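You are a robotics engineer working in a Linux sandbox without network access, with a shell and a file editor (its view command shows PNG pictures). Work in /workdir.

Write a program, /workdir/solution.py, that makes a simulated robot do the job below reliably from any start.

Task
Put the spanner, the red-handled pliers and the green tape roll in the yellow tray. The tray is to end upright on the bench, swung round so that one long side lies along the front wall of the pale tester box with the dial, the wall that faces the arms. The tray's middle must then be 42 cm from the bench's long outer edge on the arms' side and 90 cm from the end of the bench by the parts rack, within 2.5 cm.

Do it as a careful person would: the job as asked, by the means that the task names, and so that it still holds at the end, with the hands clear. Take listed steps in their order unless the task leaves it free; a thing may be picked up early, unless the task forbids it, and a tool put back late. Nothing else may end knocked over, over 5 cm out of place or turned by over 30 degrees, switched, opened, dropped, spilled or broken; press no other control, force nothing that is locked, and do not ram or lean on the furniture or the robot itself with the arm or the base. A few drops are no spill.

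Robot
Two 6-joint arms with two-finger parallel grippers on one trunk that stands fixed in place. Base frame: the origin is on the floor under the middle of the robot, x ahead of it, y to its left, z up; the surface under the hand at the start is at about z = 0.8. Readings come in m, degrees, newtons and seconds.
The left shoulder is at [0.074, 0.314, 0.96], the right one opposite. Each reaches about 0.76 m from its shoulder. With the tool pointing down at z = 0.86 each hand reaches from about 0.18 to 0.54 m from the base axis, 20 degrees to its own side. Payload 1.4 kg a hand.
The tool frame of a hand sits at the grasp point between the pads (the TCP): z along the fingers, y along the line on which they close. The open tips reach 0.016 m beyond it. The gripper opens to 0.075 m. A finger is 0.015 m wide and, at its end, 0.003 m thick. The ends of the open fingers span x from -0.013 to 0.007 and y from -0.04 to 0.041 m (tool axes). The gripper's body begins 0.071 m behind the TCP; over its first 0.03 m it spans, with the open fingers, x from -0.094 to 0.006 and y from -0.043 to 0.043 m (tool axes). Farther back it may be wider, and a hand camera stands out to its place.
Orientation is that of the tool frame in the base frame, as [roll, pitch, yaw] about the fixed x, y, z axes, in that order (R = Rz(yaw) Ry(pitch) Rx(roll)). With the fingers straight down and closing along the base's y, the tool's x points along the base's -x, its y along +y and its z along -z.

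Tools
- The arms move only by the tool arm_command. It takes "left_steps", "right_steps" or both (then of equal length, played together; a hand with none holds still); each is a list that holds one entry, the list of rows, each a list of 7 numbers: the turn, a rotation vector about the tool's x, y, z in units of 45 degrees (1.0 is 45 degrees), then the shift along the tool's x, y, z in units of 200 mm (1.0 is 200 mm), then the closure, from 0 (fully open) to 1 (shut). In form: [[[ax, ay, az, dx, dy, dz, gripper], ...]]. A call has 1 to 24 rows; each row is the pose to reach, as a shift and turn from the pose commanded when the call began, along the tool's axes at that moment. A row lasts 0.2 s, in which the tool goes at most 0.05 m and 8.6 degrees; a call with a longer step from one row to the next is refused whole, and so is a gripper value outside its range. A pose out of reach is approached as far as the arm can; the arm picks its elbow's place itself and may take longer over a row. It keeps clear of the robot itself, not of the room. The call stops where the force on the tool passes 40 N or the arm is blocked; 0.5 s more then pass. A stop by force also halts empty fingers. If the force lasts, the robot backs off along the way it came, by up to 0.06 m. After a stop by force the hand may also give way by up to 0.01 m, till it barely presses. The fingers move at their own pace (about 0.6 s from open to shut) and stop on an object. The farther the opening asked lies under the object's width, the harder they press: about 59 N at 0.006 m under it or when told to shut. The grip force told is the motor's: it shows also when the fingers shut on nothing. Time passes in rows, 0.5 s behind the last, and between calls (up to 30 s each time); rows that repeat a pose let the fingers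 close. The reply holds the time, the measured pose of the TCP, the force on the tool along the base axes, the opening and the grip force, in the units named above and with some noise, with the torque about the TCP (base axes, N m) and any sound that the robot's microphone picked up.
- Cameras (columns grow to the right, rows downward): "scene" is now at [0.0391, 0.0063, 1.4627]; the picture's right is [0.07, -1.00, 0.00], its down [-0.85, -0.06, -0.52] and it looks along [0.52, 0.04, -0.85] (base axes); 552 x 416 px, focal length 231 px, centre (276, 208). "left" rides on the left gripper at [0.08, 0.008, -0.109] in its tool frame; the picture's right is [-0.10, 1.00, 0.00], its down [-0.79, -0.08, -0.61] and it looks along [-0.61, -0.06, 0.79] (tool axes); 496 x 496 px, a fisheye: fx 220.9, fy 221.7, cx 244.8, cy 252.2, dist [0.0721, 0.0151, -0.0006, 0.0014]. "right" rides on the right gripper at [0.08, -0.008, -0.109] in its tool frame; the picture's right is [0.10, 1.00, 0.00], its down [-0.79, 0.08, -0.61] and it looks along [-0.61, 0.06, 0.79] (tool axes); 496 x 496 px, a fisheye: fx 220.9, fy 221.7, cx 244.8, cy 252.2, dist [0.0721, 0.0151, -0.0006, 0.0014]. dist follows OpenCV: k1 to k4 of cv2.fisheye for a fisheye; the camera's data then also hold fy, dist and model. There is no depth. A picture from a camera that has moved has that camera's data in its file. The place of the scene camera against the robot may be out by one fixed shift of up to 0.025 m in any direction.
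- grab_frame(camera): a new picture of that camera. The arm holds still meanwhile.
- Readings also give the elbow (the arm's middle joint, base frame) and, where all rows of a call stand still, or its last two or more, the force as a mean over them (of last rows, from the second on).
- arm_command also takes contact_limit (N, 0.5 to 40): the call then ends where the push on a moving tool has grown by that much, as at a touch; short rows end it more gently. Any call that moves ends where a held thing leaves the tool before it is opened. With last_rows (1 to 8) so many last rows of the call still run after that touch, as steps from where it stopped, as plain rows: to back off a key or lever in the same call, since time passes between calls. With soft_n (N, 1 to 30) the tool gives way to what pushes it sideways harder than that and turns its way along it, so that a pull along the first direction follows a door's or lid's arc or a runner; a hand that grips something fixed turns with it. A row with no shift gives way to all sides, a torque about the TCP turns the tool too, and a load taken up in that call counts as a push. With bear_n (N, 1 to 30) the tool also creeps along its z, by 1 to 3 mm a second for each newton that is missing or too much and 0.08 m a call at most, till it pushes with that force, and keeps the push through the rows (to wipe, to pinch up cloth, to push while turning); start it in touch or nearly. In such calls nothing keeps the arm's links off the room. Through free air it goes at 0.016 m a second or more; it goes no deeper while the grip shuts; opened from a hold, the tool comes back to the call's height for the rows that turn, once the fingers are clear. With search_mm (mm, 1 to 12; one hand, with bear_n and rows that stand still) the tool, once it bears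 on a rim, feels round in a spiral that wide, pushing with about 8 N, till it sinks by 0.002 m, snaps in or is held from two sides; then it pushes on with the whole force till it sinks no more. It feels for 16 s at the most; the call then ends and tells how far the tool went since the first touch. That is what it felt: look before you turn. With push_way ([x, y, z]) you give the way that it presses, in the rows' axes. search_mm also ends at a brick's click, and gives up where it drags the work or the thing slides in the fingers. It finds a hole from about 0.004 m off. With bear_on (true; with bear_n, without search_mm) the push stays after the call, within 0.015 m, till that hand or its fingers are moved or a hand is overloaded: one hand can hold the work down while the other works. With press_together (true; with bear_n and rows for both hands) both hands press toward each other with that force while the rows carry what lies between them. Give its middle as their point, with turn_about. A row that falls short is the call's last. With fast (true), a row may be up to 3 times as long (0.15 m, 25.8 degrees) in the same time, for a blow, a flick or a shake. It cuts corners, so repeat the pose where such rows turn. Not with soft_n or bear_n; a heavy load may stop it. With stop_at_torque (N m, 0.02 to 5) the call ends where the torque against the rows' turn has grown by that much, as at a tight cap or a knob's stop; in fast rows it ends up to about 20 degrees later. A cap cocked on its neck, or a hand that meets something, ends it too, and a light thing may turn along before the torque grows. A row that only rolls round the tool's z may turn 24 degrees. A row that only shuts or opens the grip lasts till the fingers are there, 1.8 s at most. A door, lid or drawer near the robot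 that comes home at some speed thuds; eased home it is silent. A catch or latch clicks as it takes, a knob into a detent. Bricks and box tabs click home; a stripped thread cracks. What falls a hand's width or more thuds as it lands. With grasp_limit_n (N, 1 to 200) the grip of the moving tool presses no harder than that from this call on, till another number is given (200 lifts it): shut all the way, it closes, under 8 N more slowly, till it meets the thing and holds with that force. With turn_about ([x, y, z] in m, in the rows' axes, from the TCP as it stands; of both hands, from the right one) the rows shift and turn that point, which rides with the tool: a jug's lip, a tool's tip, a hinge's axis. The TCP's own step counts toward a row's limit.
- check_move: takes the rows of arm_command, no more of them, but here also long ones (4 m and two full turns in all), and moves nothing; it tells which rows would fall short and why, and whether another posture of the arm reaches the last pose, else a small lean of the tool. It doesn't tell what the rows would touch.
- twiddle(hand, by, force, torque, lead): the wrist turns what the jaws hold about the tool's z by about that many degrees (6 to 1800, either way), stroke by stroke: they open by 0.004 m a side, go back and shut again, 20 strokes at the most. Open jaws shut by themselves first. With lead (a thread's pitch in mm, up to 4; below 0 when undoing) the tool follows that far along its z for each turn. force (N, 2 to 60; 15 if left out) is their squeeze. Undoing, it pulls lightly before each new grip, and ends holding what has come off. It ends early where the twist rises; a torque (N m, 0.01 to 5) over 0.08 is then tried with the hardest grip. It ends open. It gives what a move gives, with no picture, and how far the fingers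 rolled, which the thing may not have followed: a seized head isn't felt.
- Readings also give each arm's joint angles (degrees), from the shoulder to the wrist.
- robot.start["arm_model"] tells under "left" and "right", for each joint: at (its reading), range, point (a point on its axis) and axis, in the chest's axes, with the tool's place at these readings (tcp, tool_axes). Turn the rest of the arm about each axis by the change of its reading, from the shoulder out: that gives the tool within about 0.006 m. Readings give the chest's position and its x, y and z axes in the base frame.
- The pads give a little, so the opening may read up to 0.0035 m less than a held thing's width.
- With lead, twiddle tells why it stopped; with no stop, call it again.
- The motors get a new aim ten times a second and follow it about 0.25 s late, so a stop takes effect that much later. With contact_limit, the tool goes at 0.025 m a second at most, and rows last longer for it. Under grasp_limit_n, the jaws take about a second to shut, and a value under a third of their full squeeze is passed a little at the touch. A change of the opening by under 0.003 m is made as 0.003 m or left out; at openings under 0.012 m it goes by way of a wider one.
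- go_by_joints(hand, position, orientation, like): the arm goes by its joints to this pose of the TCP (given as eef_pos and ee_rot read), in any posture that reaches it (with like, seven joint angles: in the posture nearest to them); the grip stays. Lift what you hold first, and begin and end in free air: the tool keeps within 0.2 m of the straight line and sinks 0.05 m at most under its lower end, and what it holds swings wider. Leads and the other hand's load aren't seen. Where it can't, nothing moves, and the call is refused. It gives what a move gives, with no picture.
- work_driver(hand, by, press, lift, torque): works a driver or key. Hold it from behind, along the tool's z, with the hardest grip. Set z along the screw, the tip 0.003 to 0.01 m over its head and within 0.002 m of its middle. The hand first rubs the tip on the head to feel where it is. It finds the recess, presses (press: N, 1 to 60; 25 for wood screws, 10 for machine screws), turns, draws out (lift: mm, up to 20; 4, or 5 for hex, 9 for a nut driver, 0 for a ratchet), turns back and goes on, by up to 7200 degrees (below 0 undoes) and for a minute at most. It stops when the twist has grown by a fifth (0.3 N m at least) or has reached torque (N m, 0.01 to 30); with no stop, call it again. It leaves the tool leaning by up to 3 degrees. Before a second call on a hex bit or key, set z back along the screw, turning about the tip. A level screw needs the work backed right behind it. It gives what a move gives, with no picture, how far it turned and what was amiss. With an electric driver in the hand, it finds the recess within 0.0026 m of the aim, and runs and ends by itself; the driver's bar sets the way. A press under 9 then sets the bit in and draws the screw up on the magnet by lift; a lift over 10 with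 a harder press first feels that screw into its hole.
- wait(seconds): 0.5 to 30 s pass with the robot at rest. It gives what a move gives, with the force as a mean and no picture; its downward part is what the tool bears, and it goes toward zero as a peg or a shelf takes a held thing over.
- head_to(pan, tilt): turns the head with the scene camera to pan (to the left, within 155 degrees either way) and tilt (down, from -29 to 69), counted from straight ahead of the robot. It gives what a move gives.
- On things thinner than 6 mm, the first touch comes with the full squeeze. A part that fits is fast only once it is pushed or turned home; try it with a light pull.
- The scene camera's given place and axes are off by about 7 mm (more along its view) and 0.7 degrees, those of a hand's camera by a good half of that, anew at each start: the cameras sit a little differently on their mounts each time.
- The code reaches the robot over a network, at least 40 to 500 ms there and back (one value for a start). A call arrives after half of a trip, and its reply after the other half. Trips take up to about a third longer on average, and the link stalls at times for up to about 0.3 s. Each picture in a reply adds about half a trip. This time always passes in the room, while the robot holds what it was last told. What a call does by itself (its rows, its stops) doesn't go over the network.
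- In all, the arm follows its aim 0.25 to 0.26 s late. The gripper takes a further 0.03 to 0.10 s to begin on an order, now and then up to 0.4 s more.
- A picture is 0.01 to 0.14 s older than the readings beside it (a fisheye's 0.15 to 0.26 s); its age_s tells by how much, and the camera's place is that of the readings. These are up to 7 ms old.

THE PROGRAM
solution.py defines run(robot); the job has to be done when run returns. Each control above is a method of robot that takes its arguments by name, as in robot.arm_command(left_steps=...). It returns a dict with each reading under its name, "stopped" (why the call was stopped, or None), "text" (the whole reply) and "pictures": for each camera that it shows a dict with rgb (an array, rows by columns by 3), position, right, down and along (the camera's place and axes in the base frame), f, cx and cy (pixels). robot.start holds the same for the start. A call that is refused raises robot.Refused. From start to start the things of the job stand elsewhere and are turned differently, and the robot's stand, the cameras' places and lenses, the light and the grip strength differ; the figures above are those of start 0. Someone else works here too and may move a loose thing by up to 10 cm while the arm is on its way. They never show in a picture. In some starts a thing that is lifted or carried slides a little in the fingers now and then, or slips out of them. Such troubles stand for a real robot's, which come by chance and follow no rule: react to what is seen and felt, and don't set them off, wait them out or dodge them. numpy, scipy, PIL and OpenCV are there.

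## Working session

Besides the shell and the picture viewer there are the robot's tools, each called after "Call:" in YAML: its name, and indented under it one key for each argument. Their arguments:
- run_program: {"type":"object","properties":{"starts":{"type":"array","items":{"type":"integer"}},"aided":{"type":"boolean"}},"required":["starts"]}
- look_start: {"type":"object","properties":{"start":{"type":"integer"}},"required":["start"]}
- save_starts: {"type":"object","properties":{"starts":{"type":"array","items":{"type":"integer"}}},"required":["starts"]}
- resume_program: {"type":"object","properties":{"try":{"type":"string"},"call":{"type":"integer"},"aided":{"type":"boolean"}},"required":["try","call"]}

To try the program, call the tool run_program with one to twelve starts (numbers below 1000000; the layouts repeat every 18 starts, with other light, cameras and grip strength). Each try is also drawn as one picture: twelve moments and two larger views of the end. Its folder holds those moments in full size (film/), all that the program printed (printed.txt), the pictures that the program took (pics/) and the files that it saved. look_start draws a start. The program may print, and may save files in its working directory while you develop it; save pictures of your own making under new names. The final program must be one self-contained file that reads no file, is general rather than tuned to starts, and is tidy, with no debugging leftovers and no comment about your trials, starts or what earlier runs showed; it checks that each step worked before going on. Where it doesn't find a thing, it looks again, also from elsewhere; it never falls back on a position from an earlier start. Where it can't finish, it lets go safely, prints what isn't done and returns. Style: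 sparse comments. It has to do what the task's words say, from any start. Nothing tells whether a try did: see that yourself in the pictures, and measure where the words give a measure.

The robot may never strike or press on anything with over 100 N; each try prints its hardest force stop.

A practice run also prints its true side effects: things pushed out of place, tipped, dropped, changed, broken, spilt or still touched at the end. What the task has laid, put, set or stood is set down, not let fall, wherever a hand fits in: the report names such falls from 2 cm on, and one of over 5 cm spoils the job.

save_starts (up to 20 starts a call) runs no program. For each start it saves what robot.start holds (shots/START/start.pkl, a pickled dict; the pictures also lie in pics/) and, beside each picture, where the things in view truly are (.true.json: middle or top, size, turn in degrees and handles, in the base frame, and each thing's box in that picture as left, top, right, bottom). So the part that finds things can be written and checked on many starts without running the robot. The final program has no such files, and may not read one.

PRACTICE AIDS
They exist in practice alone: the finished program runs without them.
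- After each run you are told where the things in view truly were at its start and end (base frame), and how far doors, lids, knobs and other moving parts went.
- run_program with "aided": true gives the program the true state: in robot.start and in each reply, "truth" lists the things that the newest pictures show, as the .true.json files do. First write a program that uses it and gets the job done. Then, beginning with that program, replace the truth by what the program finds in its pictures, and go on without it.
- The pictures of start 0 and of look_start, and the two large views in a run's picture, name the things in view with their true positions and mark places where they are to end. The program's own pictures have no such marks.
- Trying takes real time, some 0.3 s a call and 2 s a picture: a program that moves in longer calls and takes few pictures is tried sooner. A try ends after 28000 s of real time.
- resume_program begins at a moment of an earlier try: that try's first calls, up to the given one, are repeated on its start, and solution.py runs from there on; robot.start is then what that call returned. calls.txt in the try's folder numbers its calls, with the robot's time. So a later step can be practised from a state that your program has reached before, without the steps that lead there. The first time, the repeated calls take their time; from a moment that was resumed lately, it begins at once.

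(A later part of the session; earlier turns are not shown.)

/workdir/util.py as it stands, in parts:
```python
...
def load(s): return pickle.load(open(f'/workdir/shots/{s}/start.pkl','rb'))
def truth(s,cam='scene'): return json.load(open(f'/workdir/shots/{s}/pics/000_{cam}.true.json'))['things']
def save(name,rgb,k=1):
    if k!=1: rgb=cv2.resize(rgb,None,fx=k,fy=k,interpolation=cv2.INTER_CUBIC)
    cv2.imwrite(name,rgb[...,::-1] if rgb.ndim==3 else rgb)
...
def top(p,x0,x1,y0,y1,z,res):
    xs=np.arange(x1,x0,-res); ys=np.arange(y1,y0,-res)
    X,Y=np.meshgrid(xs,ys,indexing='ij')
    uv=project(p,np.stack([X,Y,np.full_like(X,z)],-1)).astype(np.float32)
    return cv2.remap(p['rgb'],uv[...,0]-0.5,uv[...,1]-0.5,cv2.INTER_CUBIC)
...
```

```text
truly, at the end (base frame, m): spanner middle [0.382, 0.416, 0.804], turned -131.0 degrees; parts tray middle [0.47, -0.03, 0.845], turned -65.0 degrees; pliers middle [0.351, 0.208, 0.808], turned -179.0 degrees; insulating tape middle [0.378, -0.3, 0.809], turned 132.0 degrees; bench end top [0.82, 0.22, 0.8], turned -90.0 degrees; long bolt middle [0.368, -0.397, 0.893], turned -86.0 degrees; long bolt middle [0.275, -0.404, 0.893], turned -86.0 degrees; finished motor middle [0.325, -0.447, 0.875], turned -86.0 degrees; motor cover middle [0.325, -0.447, 0.996], turned -86.0 degrees; tub at the bench end middle [0.54, -0.27, 0.821], turned -90.0 degrees; pump cord middle [0.475, -0.452, 1.021]; waiting motor's plug middle [0.732, -0.24, 0.812], turned -91.0 degrees; pump cord middle [0.504, -0.617, 0.987]; long bolt middle [0.271, -0.654, 0.893], turned -93.0 degrees; screw tub middle [0.561, -0.608, 0.817], turned -90.0 degrees; cord hank middle [0.576, -0.467, 1.262], turned -90.0 degrees
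tray err [0.0004 0.0012 0.0046] [-39.  38.  55.  84.   0.  -0.]
tray err [ 0.0013 -0.0001  0.0006] [-0.1 -0.2 -0.1]
 err [ 0.0017 -0.0033 -0.0009] [ 21.  42.  53.  84.  -0. -26.]
 err [ 0.0006  0.0015 -0.0009] [-0.2 -0.1 -0.2]
spanner_hi err [-0.0013  0.0004 -0.0065] [ 21.  42.  61.  77.  -0. -26.]
spanner_hi err [-0.0002 -0.001  -0.0033] [ 0.1  0.6 -0.3]
spanner_lo err [0.0036 0.001  0.0126] [ 21.  44.  73.  63.  -0. -26.]
spanner_lo err [ 0.0008 -0.0004  0.001 ] [ 0.4 -0.5  0.3]
 err [-0.0022 -0.0009 -0.0099] [ 21.  42.  53.  84.  -0. -26.]
 err [0.0013 0.0006 0.0008] [ 0.   0.1 -0.1]
 err [ 0.0034  0.0001 -0.0013] [-15.  17.  92.  71.  -0. -16.]
 err [-0.0013  0.0011  0.0002] [-0.3 -0.3 -0. ]
pliers_hi err [0.0004 0.0001 0.0072] [-15.  18.  98.  65.  -0. -16.]
pliers_hi err [-0.0006  0.     -0.0005] [-0.1  0.3  0.1]
 err [-0.0018  0.0001 -0.0086] [-15.  17.  92.  71.  -0. -16.]
 err [ 0.     -0.0001 -0.0008] [-0.   0.1  0.1]
tray err [-0.0039  0.0018  0.    ] [33. 30. 68. 81. -0. -0.]
tray err [-0.0012  0.002   0.0004] [-0.  -0.1 -0.4]
 err [ 0.0004  0.0011 -0.0027] [ 6. 20. 85. 75. -0. -4.]
 err [ 0.0007 -0.0003 -0.0002] [ 0.1 -0.3  0.1]
tape_hi err [ 0.0018 -0.0003  0.0067] [ 6. 21. 93. 66. -0. -4.]
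tape_hi err [-0.0012 -0.0005 -0.0011] [-0.3  0.   0. ]

start 8: the program ran to its end; ended at 84 s after 46 calls; force stops 0; side effects: none; picture: runs/005_start8/film.png
truly, at the start (base frame, m): spanner middle [0.397, 0.447, 0.804], turned 113.0 degrees; parts tray middle [0.52, 0.02, 0.845], turned -65.0 degrees; pliers middle [0.432, 0.271, 0.808], turned 148.0 degrees; insulating tape middle [0.342, -0.265, 0.809], turned -101.0 degrees; bench end top [0.87, 0.27, 0.8], turned -90.0 degrees; long bolt middle [0.418, -0.347, 0.893], turned -86.0 degrees; tub at the bench end middle [0.59, -0.22, 0.821], turned -90.0 degrees; finished motor middle [0.375, -0.397, 0.875], turned -86.0 degrees; pump cord middle [0.525, -0.402, 1.021]; motor cover middle [0.375, -0.397, 0.996], turned -86.0 degrees; long bolt middle [0.325, -0.354, 0.893], turned -86.0 degrees; long bolt middle [0.623, 0.297, 0.898], turned -90.0 degrees; long bolt middle [0.623, 0.203, 0.898], turned -90.0 degrees; finished motor middle [0.373, -0.528, 0.875], turned -82.0 degrees; motor cover middle [0.373, -0.528, 0.996], turned -82.0 degrees; waiting motor middle [0.67, 0.25, 0.875], turned -90.0 degrees
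truly, at the end (base frame, m): spanner middle [0.397, 0.447, 0.804], turned 113.0 degrees; parts tray middle [0.52, 0.02, 0.845], turned -65.0 degrees; pliers middle [0.432, 0.271, 0.808], turned 148.0 degrees; insulating tape middle [0.342, -0.265, 0.809], turned -101.0 degrees; bench end top [0.87, 0.27, 0.8], turned -90.0 degrees; long bolt middle [0.325, -0.354, 0.893], turned -86.0 degrees; long bolt middle [0.418, -0.347, 0.893], turned -86.0 degrees; finished motor middle [0.375, -0.397, 0.875], turned -86.0 degrees; motor cover middle [0.375, -0.397, 0.996], turned -86.0 degrees; long bolt middle [0.332, -0.447, 0.893], turned -86.0 degrees; long bolt middle [0.32, -0.488, 0.893], turned -82.0 degrees; pump cord middle [0.525, -0.402, 1.021]; tub at the bench end middle [0.59, -0.22, 0.821], turned -90.0 degrees; finished motor middle [0.373, -0.528, 0.875], turned -82.0 degrees; motor cover middle [0.373, -0.528, 0.996], turned -82.0 degrees; pump cord middle [0.554, -0.567, 0.987]
tray err [-0.001  0.     0.001] [-31.  41.  51.  85.   0.   0.]
tray err [-0.0007 -0.0005  0.0004] [-0.2  0.1 -0. ]
 err [ 0.0024 -0.0002 -0.0027] [17. 22. 85. 73.  0. 84.]
 err [-0.0001 -0.0001 -0.0005] [-0.   0.2  0.4]
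spanner_hi err [-0.0003  0.0009  0.0054] [17. 23. 91. 66.  0. 84.]
spanner_hi err [-0.0002  0.      0.001 ] [-0.7 -0.2  0.1]
spanner_lo err [0.0012 0.0003 0.0013] [ 17.  27. 101.  53.   0.  84.]
spanner_lo err [ 0.0006  0.0001 -0.0016] [ 0.1 -0.  -0.4]
 err [-0.0035 -0.0023 -0.0114] [17. 22. 85. 73.  0. 84.]
 err [0.     0.0001 0.    ] [ 0.5  0.  -0. ]
 err [-0.0019  0.0009  0.009 ] [-7. 32. 70. 78.  0. 25.]
 err [ 0.001   0.0004 -0.0002] [-0.2  0.2  0. ]
pliers_hi err [0.003  0.0003 0.0031] [-7. 32. 77. 71.  0. 25.]
pliers_hi err [ 0.      0.     -0.0014] [ 0.2  0.1 -0.1]
 err [-0.0016  0.0002 -0.0058] [-7. 32. 70. 78.  0. 25.]
 err [-0.002  -0.0004 -0.004 ] [0.4 0.7 0.1]
tray err [-0.0001 -0.0019  0.0043] [35. 45. 44. 85.  0.  0.]
tray err [ 0.0018  0.0015 -0.0001] [ 0.2 -0.5  0. ]
 err [ 0.0024  0.0014 -0.0045] [13. 13. 94. 73.  0.  3.]
 err [0.0009 0.0003 0.0002] [-0.1 -0.2 -0.3]
tape_hi err [-0.002  -0.0006  0.0049] [ 13.  15. 102.  64.   0.   3.]
tape_hi err [-0.0023 -0.0006  0.    ] [-0.   0.3  0.2]

start 9: the program ran to its end; ended at 68 s after 46 calls; force stops 0; side effects: none; picture: runs/005_start9/film.png
truly, at the start (base frame, m): spanner middle [0.348, 0.372, 0.804], turned 17.0 degrees; parts tray middle [0.47, -0.03, 0.845], turned -65.0 degrees; pliers middle [0.383, 0.214, 0.808], turned -176.0 degrees; insulating tape middle [0.29, -0.288, 0.809], turned 82.0 degrees; bench end top [0.82, 0.22, 0.8], turned -90.0 degrees; long bolt middle [0.368, -0.397, 0.893], turned -86.0 degrees; tub at the bench end middle [0.54, -0.27, 0.821], turned -90.0 degrees; long bolt middle [0.275, -0.404, 0.893], turned -86.0 degrees; finished motor middle [0.325, -0.447, 0.875], turned -86.0 degrees; long bolt middle [0.573, 0.247, 0.898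], turned -90.0 degrees; motor cover middle [0.325, -0.447, 0.996], turned -86.0 degrees; pump cord middle [0.475, -0.452, 1.021]; long bolt middle [0.573, 0.153, 0.898], turned -90.0 degrees; open motor middle [0.62, 0.38, 0.875], turned -90.0 degrees; waiting motor middle [0.62, 0.2, 0.875], turned -90.0 degrees; motor cover middle [0.62, 0.2, 0.996], turned -90.0 degrees
truly, at the end (base frame, m): spanner middle [0.383, 0.286, 0.804], turned 20.0 degrees; parts tray middle [0.47, -0.03, 0.845], turned -65.0 degrees; pliers middle [0.383, 0.214, 0.808], turned -176.0 degrees; insulating tape middle [0.29, -0.288, 0.809], turned 82.0 degrees; bench end top [0.82, 0.22, 0.8], turned -90.0 degrees; long bolt middle [0.275, -0.404, 0.893], turned -86.0 degrees; long bolt middle [0.368, -0.397, 0.893], turned -86.0 degrees; finished motor middle [0.325, -0.447, 0.875], turned -86.0 degrees; motor cover middle [0.325, -0.447, 0.996], turned -86.0 degrees; long bolt middle [0.282, -0.497, 0.893], turned -86.0 degrees; tub at the bench end middle [0.54, -0.27, 0.821], turned -90.0 degrees; long bolt middle [0.27, -0.538, 0.893], turned -82.0 degrees; pump cord middle [0.475, -0.452, 1.021]; finished motor middle [0.323, -0.578, 0.875], turned -82.0 degrees; motor cover middle [0.323, -0.578, 0.996], turned -82.0 degrees; pump cord middle [0.504, -0.617, 0.987]
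tray err [0.0028 0.002  0.0062] [-39.  38.  55.  84.   0.  -0.]
tray err [ 0.0018 -0.0021  0.0024] [ 0.  -0.7  0.1]
 err [ 0.0012 -0.0027 -0.0052] [14. 15. 94. 71. -0. -3.]
 err [-0.0013  0.     -0.0015] [-0.2  0.5 -0.2]
spanner_hi err [0.0009 0.0007 0.0055] [ 14.  16. 100.  64.  -0.  -3.]
spanner_hi err [-0.0003  0.0006  0.0009] [ 0.2 -0.5  0.1]
spanner_lo err [-0.0002 -0.0007  0.0007] [ 14.  21. 109.  50.  -0.  -3.]
spanner_lo err [ 0.0003 -0.0001 -0.0007] [ 0.1  0.2 -0.1]
 err [-0.0005 -0.0009 -0.009 ] [14. 15. 94. 71. -0. -3.]
 err [-0.0006 -0.0004  0.0012] [0.1 0.  0. ]
 err [0.     0.0009 0.0045] [-13.  23.  83.  73.  -0. -17.]
 err [0.     0.0013 0.0013] [-0.4 -0.3 -0. ]
pliers_hi err [ 0.0012 -0.001   0.002 ] [-13.  24.  89.  67.  -0. -17.]
pliers_hi err [ 0.0005 -0.0001 -0.0008] [ 0.   0.1 -0. ]
 err [-0.0034  0.0017 -0.0095] [-13.  23.  83.  73.  -0. -17.]
 err [ 0.0001 -0.0004  0.0014] [ 0.3 -0.2  0.1]
tray err [-0.0016  0.0001  0.0037] [33. 30. 68. 81. -0. -0.]
tray err [-0.0005  0.0011  0.0004] [ 0.   0.1 -0.3]
 err [-0.0007  0.0025 -0.0009] [ 10.   1. 108.  71.   0.   0.]
 err [ 0.0007 -0.0007 -0.0007] [ 0.5 -0.1  0.3]
tape_hi err [-0.0009  0.0005  0.0039] [ 10.   3. 115.  62.   0.   0.]
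tape_hi err [-0.0022  0.     -0.003 ] [-0.2  0.6  0. ]

start 10: the program ran to its end; ended at 66 s after 46 calls; force stops 0; side effects: none; picture: runs/005_start10/film.png
truly, at the start (base frame, m): spanner middle [0.425, 0.447, 0.804], turned -52.0 degrees; parts tray middle [0.52, 0.07, 0.845], turned -65.0 degrees; pliers middle [0.425, 0.321, 0.808], turned -8.0 degrees; insulating tape middle [0.375, -0.197, 0.809], turned -25.0 degrees; bench end top [0.87, 0.32, 0.8], turned -90.0 degrees; long bolt middle [0.418, -0.297, 0.893], turned -86.0 degrees; long bolt middle [0.325, -0.304, 0.893], turned -86.0 degrees; finished motor middle [0.375, -0.347, 0.875], turned -86.0 degrees; motor cover middle [0.375, -0.347, 0.996], turned -86.0 degrees; long bolt middle [0.332, -0.397, 0.893], turned -86.0 degrees; tub at the bench end middle [0.59, -0.17, 0.821], turned -90.0 degrees; long bolt middle [0.32, -0.438, 0.893], turned -82.0 degrees; pump cord middle [0.525, -0.352, 1.021]; long bolt middle [0.623, 0.253, 0.898], turned -90.0 degrees; long bolt middle [0.623, 0.347, 0.898], turned -90.0 degrees; finished motor middle [0.373, -0.478, 0.875], turned -82.0 degrees
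truly, at the end (base frame, m): spanner middle [0.425, 0.447, 0.804], turned -52.0 degrees; parts tray middle [0.52, 0.07, 0.845], turned -65.0 degrees; pliers middle [0.425, 0.321, 0.808], turned -8.0 degrees; insulating tape middle [0.375, -0.197, 0.809], turned -25.0 degrees; bench end top [0.87, 0.32, 0.8], turned -90.0 degrees; long bolt middle [0.418, -0.297, 0.893], turned -86.0 degrees; long bolt middle [0.325, -0.304, 0.893], turned -86.0 degrees; finished motor middle [0.375, -0.347, 0.875], turned -86.0 degrees; motor cover middle [0.375, -0.347, 0.996], turned -86.0 degrees; long bolt middle [0.332, -0.397, 0.893], turned -86.0 degrees; tub at the bench end middle [0.59, -0.17, 0.821], turned -90.0 degrees; pump cord middle [0.525, -0.352, 1.021]; long bolt middle [0.32, -0.438, 0.893], turned -82.0 degrees; finished motor middle [0.373, -0.478, 0.875], turned -82.0 degrees; pump cord middle [0.554, -0.517, 0.987]; waiting motor's plug middle [0.782, -0.14, 0.812], turned -91.0 degrees
tray err [-0.0031 -0.0003  0.002 ] [-27.  37.  58.  85.  -0.   0.]
tray err [ 0.0001 -0.0013  0.0002] [-0.   0.   0.2]
 err [ 0.0009  0.0012 -0.0043] [16. 31. 72. 77.  0. 68.]
 err [0.0007 0.0003 0.    ] [-0.1  0.1  0. ]
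spanner_hi err [-0.0015 -0.0007  0.0015] [16. 31. 78. 70.  0. 68.]
spanner_hi err [-0.0015 -0.0009  0.0016] [ 0.1 -0.3  0.2]
spanner_lo err [0.0044 0.0013 0.0069] [16. 34. 88. 57.  0. 68.]
spanner_lo err [-0.0008 -0.0002 -0.0019] [ 0.2  0.1 -0.2]
 err [-0.0011 -0.0005 -0.0118] [16. 31. 72. 77.  0. 68.]
 err [0.     0.     0.0017] [-0.2 -0.1 -0.1]
 err [-0.0001  0.0011  0.0031] [ 2. 31. 72. 77.  0. 10.]
 err [-0.0007  0.0008  0.0032] [-0.4 -0.2 -0.1]
pliers_hi err [ 0.0023 -0.0002  0.0045] [ 2. 31. 78. 71.  0. 10.]
pliers_hi err [ 0.0007  0.0007 -0.0009] [ 0.1 -0.  -0.3]
 err [-0.002  -0.001  -0.0063] [ 2. 31. 72. 77.  0. 10.]
 err [-0.0005 -0.0002 -0.0024] [ 0.1  0.6 -0. ]
tray err [-0.0043 -0.0012  0.0005] [39. 49. 36. 84.  0. -0.]
tray err [-0.0001  0.0012  0.0001] [-0.3 -0.3 -0.3]
 err [-0.0013  0.001  -0.0037] [21. 25. 78. 77.  0. 11.]
 err [ 0.0006 -0.0004 -0.001 ] [0.4 0.2 0.2]
tape_hi err [-0.0002  0.0003  0.0013] [21. 26. 86. 68.  0. 11.]
tape_hi err [0.     0.     0.0008] [-0.1 -0.3  0.4]

start 12: the program ran to its end; ended at 67 s after 46 calls; force stops 0; side effects: none; picture: runs/005_start12/film.png
truly, at the start (base frame, m): spanner middle [0.335, 0.332, 0.804], turned 2.0 degrees; parts tray middle [0.47, -0.03, 0.845], turned -65.0 degrees; pliers middle [0.421, 0.244, 0.808], turned -5.0 degrees; insulating tape middle [0.408, -0.266, 0.809], turned 177.0 degrees; bench end top [0.82, 0.22, 0.8], turned -90.0 degrees; long bolt middle [0.368, -0.397, 0.893], turned -86.0 degrees; long bolt middle [0.275, -0.404, 0.893], turned -86.0 degrees; tub at the bench end middle [0.54, -0.27, 0.821], turned -90.0 degrees; finished motor middle [0.325, -0.447, 0.875], turned -86.0 degrees; motor cover middle [0.325, -0.447, 0.996], turned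 -86.0 degrees; long bolt middle [0.573, 0.247, 0.898], turned -90.0 degrees; pump cord middle [0.475, -0.452, 1.021]; long bolt middle [0.573, 0.153, 0.898], turned -90.0 degrees; open motor middle [0.62, 0.38, 0.875], turned -90.0 degrees; waiting motor middle [0.62, 0.2, 0.875], turned -90.0 degrees; motor cover middle [0.62, 0.2, 0.996], turned -90.0 degrees
truly, at the end (base frame, m): spanner middle [0.335, 0.332, 0.804], turned 2.0 degrees; parts tray middle [0.47, -0.03, 0.845], turned -65.0 degrees; pliers middle [0.421, 0.244, 0.808], turned -5.0 degrees; insulating tape middle [0.408, -0.266, 0.809], turned 177.0 degrees; bench end top [0.82, 0.22, 0.8], turned -90.0 degrees; long bolt middle [0.368, -0.397, 0.893], turned -86.0 degrees; tub at the bench end middle [0.54, -0.27, 0.821], turned -90.0 degrees; long bolt middle [0.275, -0.404, 0.893], turned -86.0 degrees; finished motor middle [0.325, -0.447, 0.875], turned -86.0 degrees; motor cover middle [0.325, -0.447, 0.996], turned -86.0 degrees; pump cord middle [0.475, -0.452, 1.021]; waiting motor's plug middle [0.732, -0.24, 0.812], turned -91.0 degrees; motor cover middle [0.323, -0.578, 0.996], turned -82.0 degrees; pump cord middle [0.504, -0.617, 0.987]; long bolt middle [0.283, -0.631, 0.893], turned -82.0 degrees; screw tub middle [0.561, -0.608, 0.817], turned -90.0 degrees
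tray err [-0.0021  0.0043 -0.0006] [-39.  38.  55.  84.   0.  -0.]
tray err [ 0.0011 -0.0009  0.0003] [-0.  -0.3 -0. ]
 err [ 0.0033 -0.0029 -0.0045] [ 6. 11. 99. 70.  0.  4.]
 err [ 0.0001 -0.0005  0.0002] [-0.1 -0.4  0.1]
spanner_hi err [-0.0004 -0.0006  0.0052] [  6.  12. 105.  63.   0.   4.]
spanner_hi err [-0.002   0.0006 -0.0015] [0.2 0.6 0.1]
spanner_lo err [0.0028 0.0008 0.0013] [  6.  17. 114.  49.   0.   4.]
spanner_lo err [-0.0006  0.0004 -0.0014] [ 0.1  0.1 -0. ]
 err [-0.0024 -0.0009 -0.0059] [ 6. 11. 99. 70.  0.  4.]
 err [ 0.0001 -0.0004  0.    ] [-0.2  0.1  0.1]
 err [0.0011 0.0027 0.0064] [-8. 31. 71. 77. -0. -3.]
 err [0.0009 0.0004 0.0024] [-0.1 -0.4 -0. ]
pliers_hi err [0.     0.0005 0.0006] [-8. 32. 78. 71. -0. -3.]
pliers_hi err [-0.0008 -0.0003 -0.0017] [-0.2  0.5  0.1]
 err [-0.0007 -0.0006 -0.0049] [-8. 31. 71. 77. -0. -3.]
 err [-0.0003 -0.0004 -0.0043] [0.  0.7 0. ]
tray err [-0.0039 -0.001  -0.0003] [33. 30. 68. 81. -0. -0.]
tray err [0.001  0.002  0.0008] [-0.1 -0.3 -0. ]
 err [ 0.0008  0.001  -0.0039] [10. 28. 73. 78.  0.  0.]
 err [ 0.0008  0.001  -0.0001] [ 0.3  0.1 -0.1]
tape_hi err [ 0.0003 -0.0008  0.0012] [10. 29. 82. 69.  0.  0.]
tape_hi err [-0.0007 -0.0007 -0.0007] [ 0.1 -0.2  0.2]

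start 13: the program ran to its end; ended at 72 s after 47 calls; force stops 0; side effects: none; picture: runs/005_start13/film.png
truly, at the start (base frame, m): spanner middle [0.406, 0.373, 0.804], turned -173.0 degrees; parts tray middle [0.47, -0.03, 0.845], turned -65.0 degrees; pliers middle [0.478, 0.241, 0.808], turned 86.0 degrees; insulating tape middle [0.376, -0.323, 0.809], turned -26.0 degrees; bench end top [0.82, 0.22, 0.8], turned -90.0 degrees; long bolt middle [0.368, -0.397, 0.893], turned -86.0 degrees; tub at the bench end middle [0.54, -0.27, 0.821], turned -90.0 degrees; long bolt middle [0.275, -0.404, 0.893], turned -86.0 degrees; finished motor middle [0.325, -0.447, 0.875], turned -86.0 degrees; long bolt middle [0.573, 0.247, 0.898], turned -90.0 degrees; motor cover middle [0.325, -0.447, 0.996], turned -86.0 degrees; pump cord middle [0.475, -0.452, 1.021]; long bolt middle [0.573, 0.153, 0.898], turned -90.0 degrees; open motor middle [0.62, 0.38, 0.875], turned -90.0 degrees; waiting motor middle [0.62, 0.2, 0.875], turned -90.0 degrees; motor cover middle [0.62, 0.2, 0.996], turned -90.0 degrees
truly, at the end (base frame, m): spanner middle [0.374, 0.447, 0.804], turned -169.0 degrees; parts tray middle [0.47, -0.03, 0.845], turned -65.0 degrees; pliers middle [0.478, 0.241, 0.808], turned 86.0 degrees; insulating tape middle [0.376, -0.323, 0.809], turned -26.0 degrees; bench end top [0.82, 0.22, 0.8], turned -90.0 degrees; long bolt middle [0.368, -0.397, 0.893], turned -86.0 degrees; long bolt middle [0.275, -0.404, 0.893], turned -86.0 degrees; motor cover middle [0.325, -0.447, 0.996], turned -86.0 degrees; finished motor middle [0.325, -0.447, 0.875], turned -86.0 degrees; tub at the bench end middle [0.54, -0.27,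 0.821], turned -90.0 degrees; pump cord middle [0.475, -0.452, 1.021]; finished motor middle [0.323, -0.578, 0.875], turned -82.0 degrees; pump cord middle [0.504, -0.617, 0.987]; waiting motor's plug middle [0.732, -0.24, 0.812], turned -91.0 degrees; screw tub middle [0.561, -0.608, 0.817], turned -90.0 degrees; cord hank middle [0.576, -0.467, 1.262], turned -90.0 degrees
tray err [-0.0001 -0.0008  0.0039] [-39.  38.  55.  84.   0.  -0.]
tray err [-0.0007  0.0003 -0.0002] [ 0.1 -0.1  0.1]
 err [ 0.0024 -0.0019 -0.0026] [11. 28. 76. 76.  0.  4.]
 err [ 0.0005 -0.0007 -0.0006] [-0.3  0.3  0.2]
spanner_hi err [-0.0006  0.0016  0.0016] [11. 29. 82. 69.  0.  4.]
spanner_hi err [-0.0008  0.0006  0.0002] [-0.  -0.1 -0. ]
spanner_lo err [0.0038 0.0012 0.0068] [11. 32. 92. 56.  0.  4.]
spanner_lo err [-0.0005  0.     -0.0007] [ 0.1 -0.2  0. ]
 err [-0.0017 -0.0001 -0.0126] [11. 28. 76. 76.  0.  4.]
 err [ 0.0005 -0.0006  0.0007] [ 0.1  0.2 -0. ]
 err [-0.0005  0.0016  0.0108] [ -2.  34.  66.  79.  -0. -88.]
 err [ 0.0011 -0.0003  0.0025] [ 0.6 -0.1  0. ]
pliers_hi err [ 0.0007 -0.0001  0.0005] [ -2.  35.  73.  72.  -0. -88.]
pliers_hi err [-0.001  -0.0002 -0.0022] [-0.5 -0.1 -0. ]
 err [ 0.0001 -0.0003 -0.0047] [ -2.  34.  66.  79.  -0. -88.]
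 err [ 0.0001  0.0008 -0.0011] [-0.3  0.  -0.2]
tray err [-0.0051  0.0016  0.0018] [33. 30. 68. 81. -0. -0.]
tray err [0.0006 0.0021 0.0013] [-0.  -0.1 -0.3]
 err [ 0.0012 -0.0007 -0.004 ] [ 2. 19. 86. 74. -0. -8.]
 err [ 0.0001 -0.0004 -0.0009] [0.1 0.  0.3]
tape_hi err [-0.0006  0.0001  0.0058] [ 2. 20. 94. 65. -0. -8.]
tape_hi err [0.0001 0.0002 0.0023] [-0.  -0.5 -0.2]

start 14: the program ran to its end; ended at 71 s after 46 calls; force stops 0; side effects: none; picture: runs/005_start14/film.png
truly, at the start (base frame, m): spanner middle [0.358, 0.392, 0.804], turned -89.0 degrees; parts tray middle [0.47, -0.03, 0.845], turned -65.0 degrees; pliers middle [0.39, 0.217, 0.808], turned 174.0 degrees; insulating tape middle [0.422, -0.291, 0.809], turned -38.0 degrees; long bolt middle [0.368, -0.397, 0.893], turned -86.0 degrees; long bolt middle [0.275, -0.404, 0.893], turned -86.0 degrees; tub at the bench end middle [0.54, -0.27, 0.821], turned -90.0 degrees; finished motor middle [0.325, -0.447, 0.875], turned -86.0 degrees; long bolt middle [0.573, 0.247, 0.898], turned -90.0 degrees; motor cover middle [0.325, -0.447, 0.996], turned -86.0 degrees; pump cord middle [0.475, -0.452, 1.021]; long bolt middle [0.573, 0.153, 0.898], turned -90.0 degrees; open motor middle [0.62, 0.38, 0.875], turned -90.0 degrees; waiting motor middle [0.62, 0.2, 0.875], turned -90.0 degrees; motor cover middle [0.62, 0.2, 0.996], turned -90.0 degrees; long bolt middle [0.667, 0.153, 0.898], turned -90.0 degrees
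truly, at the end (base frame, m): spanner middle [0.358, 0.392, 0.804], turned -89.0 degrees; parts tray middle [0.47, -0.03, 0.845], turned -65.0 degrees; pliers middle [0.39, 0.217, 0.808], turned 174.0 degrees; insulating tape middle [0.422, -0.291, 0.809], turned -38.0 degrees; long bolt middle [0.368, -0.397, 0.893], turned -86.0 degrees; tub at the bench end middle [0.54, -0.27, 0.821], turned -90.0 degrees; long bolt middle [0.275, -0.404, 0.893], turned -86.0 degrees; finished motor middle [0.325, -0.447, 0.875], turned -86.0 degrees; motor cover middle [0.325, -0.447, 0.996], turned -86.0 degrees; pump cord middle [0.475, -0.452, 1.021]; waiting motor's plug middle [0.732, -0.24, 0.812], turned -91.0 degrees; finished motor middle [0.323, -0.578, 0.875], turned -82.0 degrees; pump cord middle [0.504, -0.617, 0.987]; screw tub middle [0.561, -0.608, 0.817], turned -90.0 degrees; long bolt middle [0.283, -0.631, 0.893], turned -82.0 degrees; cord hank middle [0.576, -0.467, 1.262], turned -90.0 degrees
tray err [-0.003   0.0004  0.0013] [-39.  38.  55.  84.   0.  -0.]
tray err [ 0.0015 -0.0028  0.0002] [ 0.1 -0.5  0.1]
 err [ 0.0024 -0.0015  0.0002] [  9.   7. 104.  69.   0.  98.]
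 err [-0.0005  0.0002 -0.0009] [0.  0.  0.1]
spanner_hi err [0.0005 0.0006 0.0064] [  9.   8. 110.  62.   0.  98.]
spanner_hi err [-0.0003 -0.0009  0.0002] [-0.2  0.1  0.2]
spanner_lo err [ 0.0021 -0.0002 -0.0014] [  9.  13. 119.  47.   0.  98.]
spanner_lo err [-0.0031 -0.0001 -0.0051] [ 0.9 -0.1 -0.3]
 err [-0.0034  0.     -0.0022] [  9.   7. 104.  69.   0.  98.]
 err [0.     0.0003 0.0024] [-0.4  0.   0. ]
 err [-0.0005  0.0025  0.0027] [-13.  25.  81.  74.  -0.  -7.]
 err [0.0008 0.0011 0.0001] [-0.   0.   0.2]
pliers_hi err [ 0.0024 -0.0015  0.0018] [-13.  26.  87.  68.  -0.  -7.]
pliers_hi err [-0.0008 -0.0008 -0.0013] [-0.2  0.4 -0.3]
 err [-0.0013  0.0004 -0.0079] [-13.  25.  81.  74.  -0.  -7.]
 err [ 0.0002 -0.0003  0.0016] [ 0.1 -0.2  0.2]
tray err [-0.0016 -0.0052 -0.0015] [33. 30. 68. 81. -0. -0.]
tray err [0.0019 0.0015 0.0007] [-0.  -0.3 -0. ]
 err [-0.0001  0.0035 -0.0002] [ 7. 31. 70. 79. -0. -3.]
 err [ 0.0003  0.0003 -0.0017] [0.  0.  0.1]
tape_hi err [ 0.     -0.0002  0.0023] [ 7. 31. 78. 70. -0. -3.]
tape_hi err [0.0004 0.0003 0.0014] [ 0.1 -0.2  0.1]

start 15: the program ran to its end; ended at 73 s after 47 calls; force stops 0; side effects: none; picture: runs/005_start15/film.png
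truly, at the start (base frame, m): spanner middle [0.389, 0.394, 0.804], turned -7.0 degrees; parts tray middle [0.52, 0.02, 0.845], turned -65.0 degrees; pliers middle [0.506, 0.307, 0.808], turned -1.0 degrees; insulating tape middle [0.396, -0.28, 0.809], turned 57.0 degrees; bench end top [0.87, 0.27, 0.8], turned -90.0 degrees; long bolt middle [0.418, -0.347, 0.893], turned -86.0 degrees; tub at the bench end middle [0.59, -0.22, 0.821], turned -90.0 degrees; finished motor middle [0.375, -0.397, 0.875], turned -86.0 degrees; pump cord middle [0.525, -0.402, 1.021]; long bolt middle [0.325, -0.354, 0.893], turned -86.0 degrees; motor cover middle [0.375, -0.397, 0.996], turned -86.0 degrees; long bolt middle [0.623, 0.297, 0.898], turned -90.0 degrees; long bolt middle [0.623, 0.203, 0.898], turned -90.0 degrees; long bolt middle [0.32, -0.488, 0.893], turned -82.0 degrees; finished motor middle [0.373, -0.528, 0.875], turned -82.0 degrees; motor cover middle [0.373, -0.528, 0.996], turned -82.0 degrees
truly, at the end (base frame, m): spanner middle [0.389, 0.394, 0.804], turned -7.0 degrees; parts tray middle [0.52, 0.02, 0.845], turned -65.0 degrees; pliers middle [0.506, 0.307, 0.808], turned -1.0 degrees; insulating tape middle [0.396, -0.28, 0.809], turned 57.0 degrees; bench end top [0.87, 0.27, 0.8], turned -90.0 degrees; long bolt middle [0.418, -0.347, 0.893], turned -86.0 degrees; long bolt middle [0.325, -0.354, 0.893], turned -86.0 degrees; finished motor middle [0.375, -0.397, 0.875], turned -86.0 degrees; motor cover middle [0.375, -0.397, 0.996], turned -86.0 degrees; pump cord middle [0.525, -0.402, 1.021]; tub at the bench end middle [0.59, -0.22, 0.821], turned -90.0 degrees; long bolt middle [0.32, -0.488, 0.893], turned -82.0 degrees; finished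 motor middle [0.373, -0.528, 0.875], turned -82.0 degrees; pump cord middle [0.554, -0.567, 0.987]; screw tub middle [0.611, -0.558, 0.817], turned -90.0 degrees; waiting motor's plug middle [0.782, -0.19, 0.812], turned -91.0 degrees
tray err [-0.0017 -0.0011  0.0041] [-31.  41.  51.  85.   0.   0.]
tray err [-0.0006 -0.0013  0.0002] [0.  0.  0.2]
 err [ 0.0017 -0.0016 -0.0038] [13. 25. 81. 74.  0. 20.]
 err [ 0.0001  0.0011 -0.0003] [-0.1  0.1 -0.3]
spanner_hi err [-0.0009  0.0006  0.0024] [13. 25. 87. 68.  0. 20.]
spanner_hi err [-0.0004  0.0004  0.0021] [-0.1 -0.6  0.1]
spanner_lo err [0.002  0.0002 0.003 ] [13. 29. 97. 54.  0. 20.]
spanner_lo err [-0.0001  0.0005 -0.0004] [ 0.1 -0.1  0. ]
 err [-0.0027 -0.0013 -0.0111] [13. 25. 81. 74.  0. 20.]
 err [0.001  0.0004 0.0016] [ 0.1  0.1 -0.2]
 err [ 0.0013 -0.0007  0.0092] [ 1. 49. 41. 84. -0.  2.]
 err [-0.0007  0.0005  0.001 ] [-0.  -0.  -0.1]
pliers_hi err [ 0.0009 -0.0003  0.0001] [ 1. 54. 39. 85. -0.  2.]
pliers_hi err [-0.0015 -0.0001 -0.0038] [-0.   0.6 -0. ]
 err [-0.0003  0.     -0.005 ] [ 1. 49. 41. 84. -0.  2.]
 err [ 0.0001  0.0004 -0.0021] [-0.2  0.3 -0. ]
tray err [-0.0003 -0.002   0.0016] [35. 45. 44. 85.  0.  0.]
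tray err [ 0.0008 -0.0001 -0.0008] [0.1 0.  0.2]
 err [ 0.0013  0.0035 -0.0053] [ 9. 25. 79. 76. -0. -1.]
 err [ 0.0014 -0.0004 -0.0013] [-0.   0.3  0. ]
tape_hi err [-0.0002 -0.0001  0.0037] [ 9. 26. 87. 68. -0. -1.]
tape_hi err [-0.0002 -0.0007  0.0021] [ 0.  -0.5  0. ]

start 17: the program ran to its end; ended at 66 s after 46 calls; force stops 0; side effects: none; picture: runs/005_start17/film.png
truly, at the start (base frame, m): spanner middle [0.358, 0.375, 0.804], turned -139.0 degrees; parts tray middle [0.47, -0.03, 0.845], turned -65.0 degrees; pliers middle [0.431, 0.191, 0.808], turned -179.0 degrees; insulating tape middle [0.431, -0.288, 0.809], turned 169.0 degrees; bench end top [0.82, 0.22, 0.8], turned -90.0 degrees; long bolt middle [0.368, -0.397, 0.893], turned -86.0 degrees; tub at the bench end middle [0.54, -0.27, 0.821], turned -90.0 degrees; long bolt middle [0.275, -0.404, 0.893], turned -86.0 degrees; finished motor middle [0.325, -0.447, 0.875], turned -86.0 degrees; long bolt middle [0.573, 0.247, 0.898], turned -90.0 degrees; motor cover middle [0.325, -0.447, 0.996], turned -86.0 degrees; pump cord middle [0.475, -0.452, 1.021]; long bolt middle [0.573, 0.153, 0.898], turned -90.0 degrees; open motor middle [0.62, 0.38, 0.875], turned -90.0 degrees; waiting motor middle [0.62, 0.2, 0.875], turned -90.0 degrees; motor cover middle [0.62, 0.2, 0.996], turned -90.0 degrees
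truly, at the end (base frame, m): spanner middle [0.358, 0.375, 0.804], turned -139.0 degrees; parts tray middle [0.47, -0.03, 0.845], turned -65.0 degrees; pliers middle [0.431, 0.191, 0.808], turned -179.0 degrees; insulating tape middle [0.431, -0.288, 0.809], turned 169.0 degrees; bench end top [0.82, 0.22, 0.8], turned -90.0 degrees; tub at the bench end middle [0.54, -0.27, 0.821], turned -90.0 degrees; long bolt middle [0.368, -0.397, 0.893], turned -86.0 degrees; long bolt middle [0.275, -0.404, 0.893], turned -86.0 degrees; finished motor middle [0.325, -0.447, 0.875], turned -86.0 degrees; pump cord middle [0.475, -0.452, 1.021]; motor cover middle [0.325, -0.447, 0.996], turned -86.0 degrees; waiting motor's plug middle [0.732, -0.24, 0.812], turned -91.0 degrees; long bolt middle [0.27, -0.538, 0.893], turned -82.0 degrees; finished motor middle [0.323, -0.578, 0.875], turned -82.0 degrees; motor cover middle [0.323, -0.578, 0.996], turned -82.0 degrees; pump cord middle [0.504, -0.617, 0.987]
tray err [-0.001   0.003   0.0006] [-39.  38.  55.  84.   0.  -0.]
tray err [ 0.0012 -0.0006  0.    ] [ 0.2 -0.2  0.1]
 err [ 0.0002 -0.0019  0.0001] [ 17.  17.  92.  71.  -0. -24.]
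 err [-0.0011  0.0001  0.0001] [ 0.1 -0.4 -0.2]
spanner_hi err [0.0003 0.0004 0.0061] [ 17.  18.  98.  65.  -0. -24.]
spanner_hi err [-0.0002 -0.0004 -0.0017] [-0.1  0.3  0. ]
spanner_lo err [ 0.0019 -0.0003  0.0012] [ 17.  22. 107.  51.  -0. -24.]
spanner_lo err [ 0.0001  0.0002 -0.0008] [ 0.   0.2 -0.1]
 err [-0.0027 -0.001  -0.0089] [ 17.  17.  92.  71.  -0. -24.]
 err [ 0.0002 -0.0001 -0.0003] [-0.   0.  -0.1]
 err [0.0003 0.0015 0.0081] [-15.  37.  63.  80.  -0. -16.]
 err [0.0009 0.001  0.0027] [-0.2 -0.7 -0. ]
pliers_hi err [-0.0008  0.0002 -0.0002] [-15.  36.  70.  74.  -0. -16.]
pliers_hi err [-0.0002 -0.0004 -0.0025] [0.1 0.3 0.1]
 err [-0.0011  0.0001 -0.0049] [-15.  37.  63.  80.  -0. -16.]
 err [-0.0003 -0.0007 -0.0015] [-0.   0.1  0.1]
tray err [-0.0034 -0.0044  0.0001] [33. 30. 68. 81. -0. -0.]
tray err [0.0014 0.0001 0.0002] [-0.  -0.2 -0. ]
 err [0.0009 0.0021 0.0008] [ 7. 34. 66. 81. -0. -3.]
 err [ 0.0015  0.0008 -0.0013] [ 0.2 -0.  -0.1]
tape_hi err [-0.0007 -0.0004 -0.0043] [ 7. 34. 75. 72. -0. -3.]
tape_hi err [-0.0008 -0.0008 -0.0026] [-0.1  0.4  0.1]
```

```bash
cd /workdir; cat >> util.py <<'E'
import glob
LAY=[0,1,2,6,8,9,10,12,13,14,15,16,17]
def log5(s):
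    return pickle.load(open(f'/workdir/runs/{"004" if s==16 else "005"}_start{s}/log.pkl','rb'))
def off(s):
    t=[x for x in truth(s) if x['name']=='parts tray'][0]; return np.array([t['centre'][0]-0.52,t['centre'][1]-0.02])
def gam(im,g=0.6): return (255*(im/255.)**g).astype('uint8')
E
python3 -c "
from util import *
ims=[]
for s in (0,12,15):
    e=log5(s)[1]; dx,dy=off(s); b=(0.2+dx,1.25+dx,0.65+dy,1.0+dy); res=0.0013
    ims.append(gam(top(e['pic'],*b,0.8,res))[:800])
d=load(0); p=d['pictures']['left']
a=cv2.resize(gam(p['rgb'])[110:310,280:496],None,fx=2,fy=2,interpolation=cv2.INTER_CUBIC)
e=log5(0)[4]; c=cv2.resize(gam(e['pic']['rgb'])[0:200,140:356],None,fx=2,fy=2,interpolation=cv2.INTER_CUBIC)
save('v/a.png',np.hstack(ims+[np.vstack([a,c])]))
"
```

```text
(no output)
```

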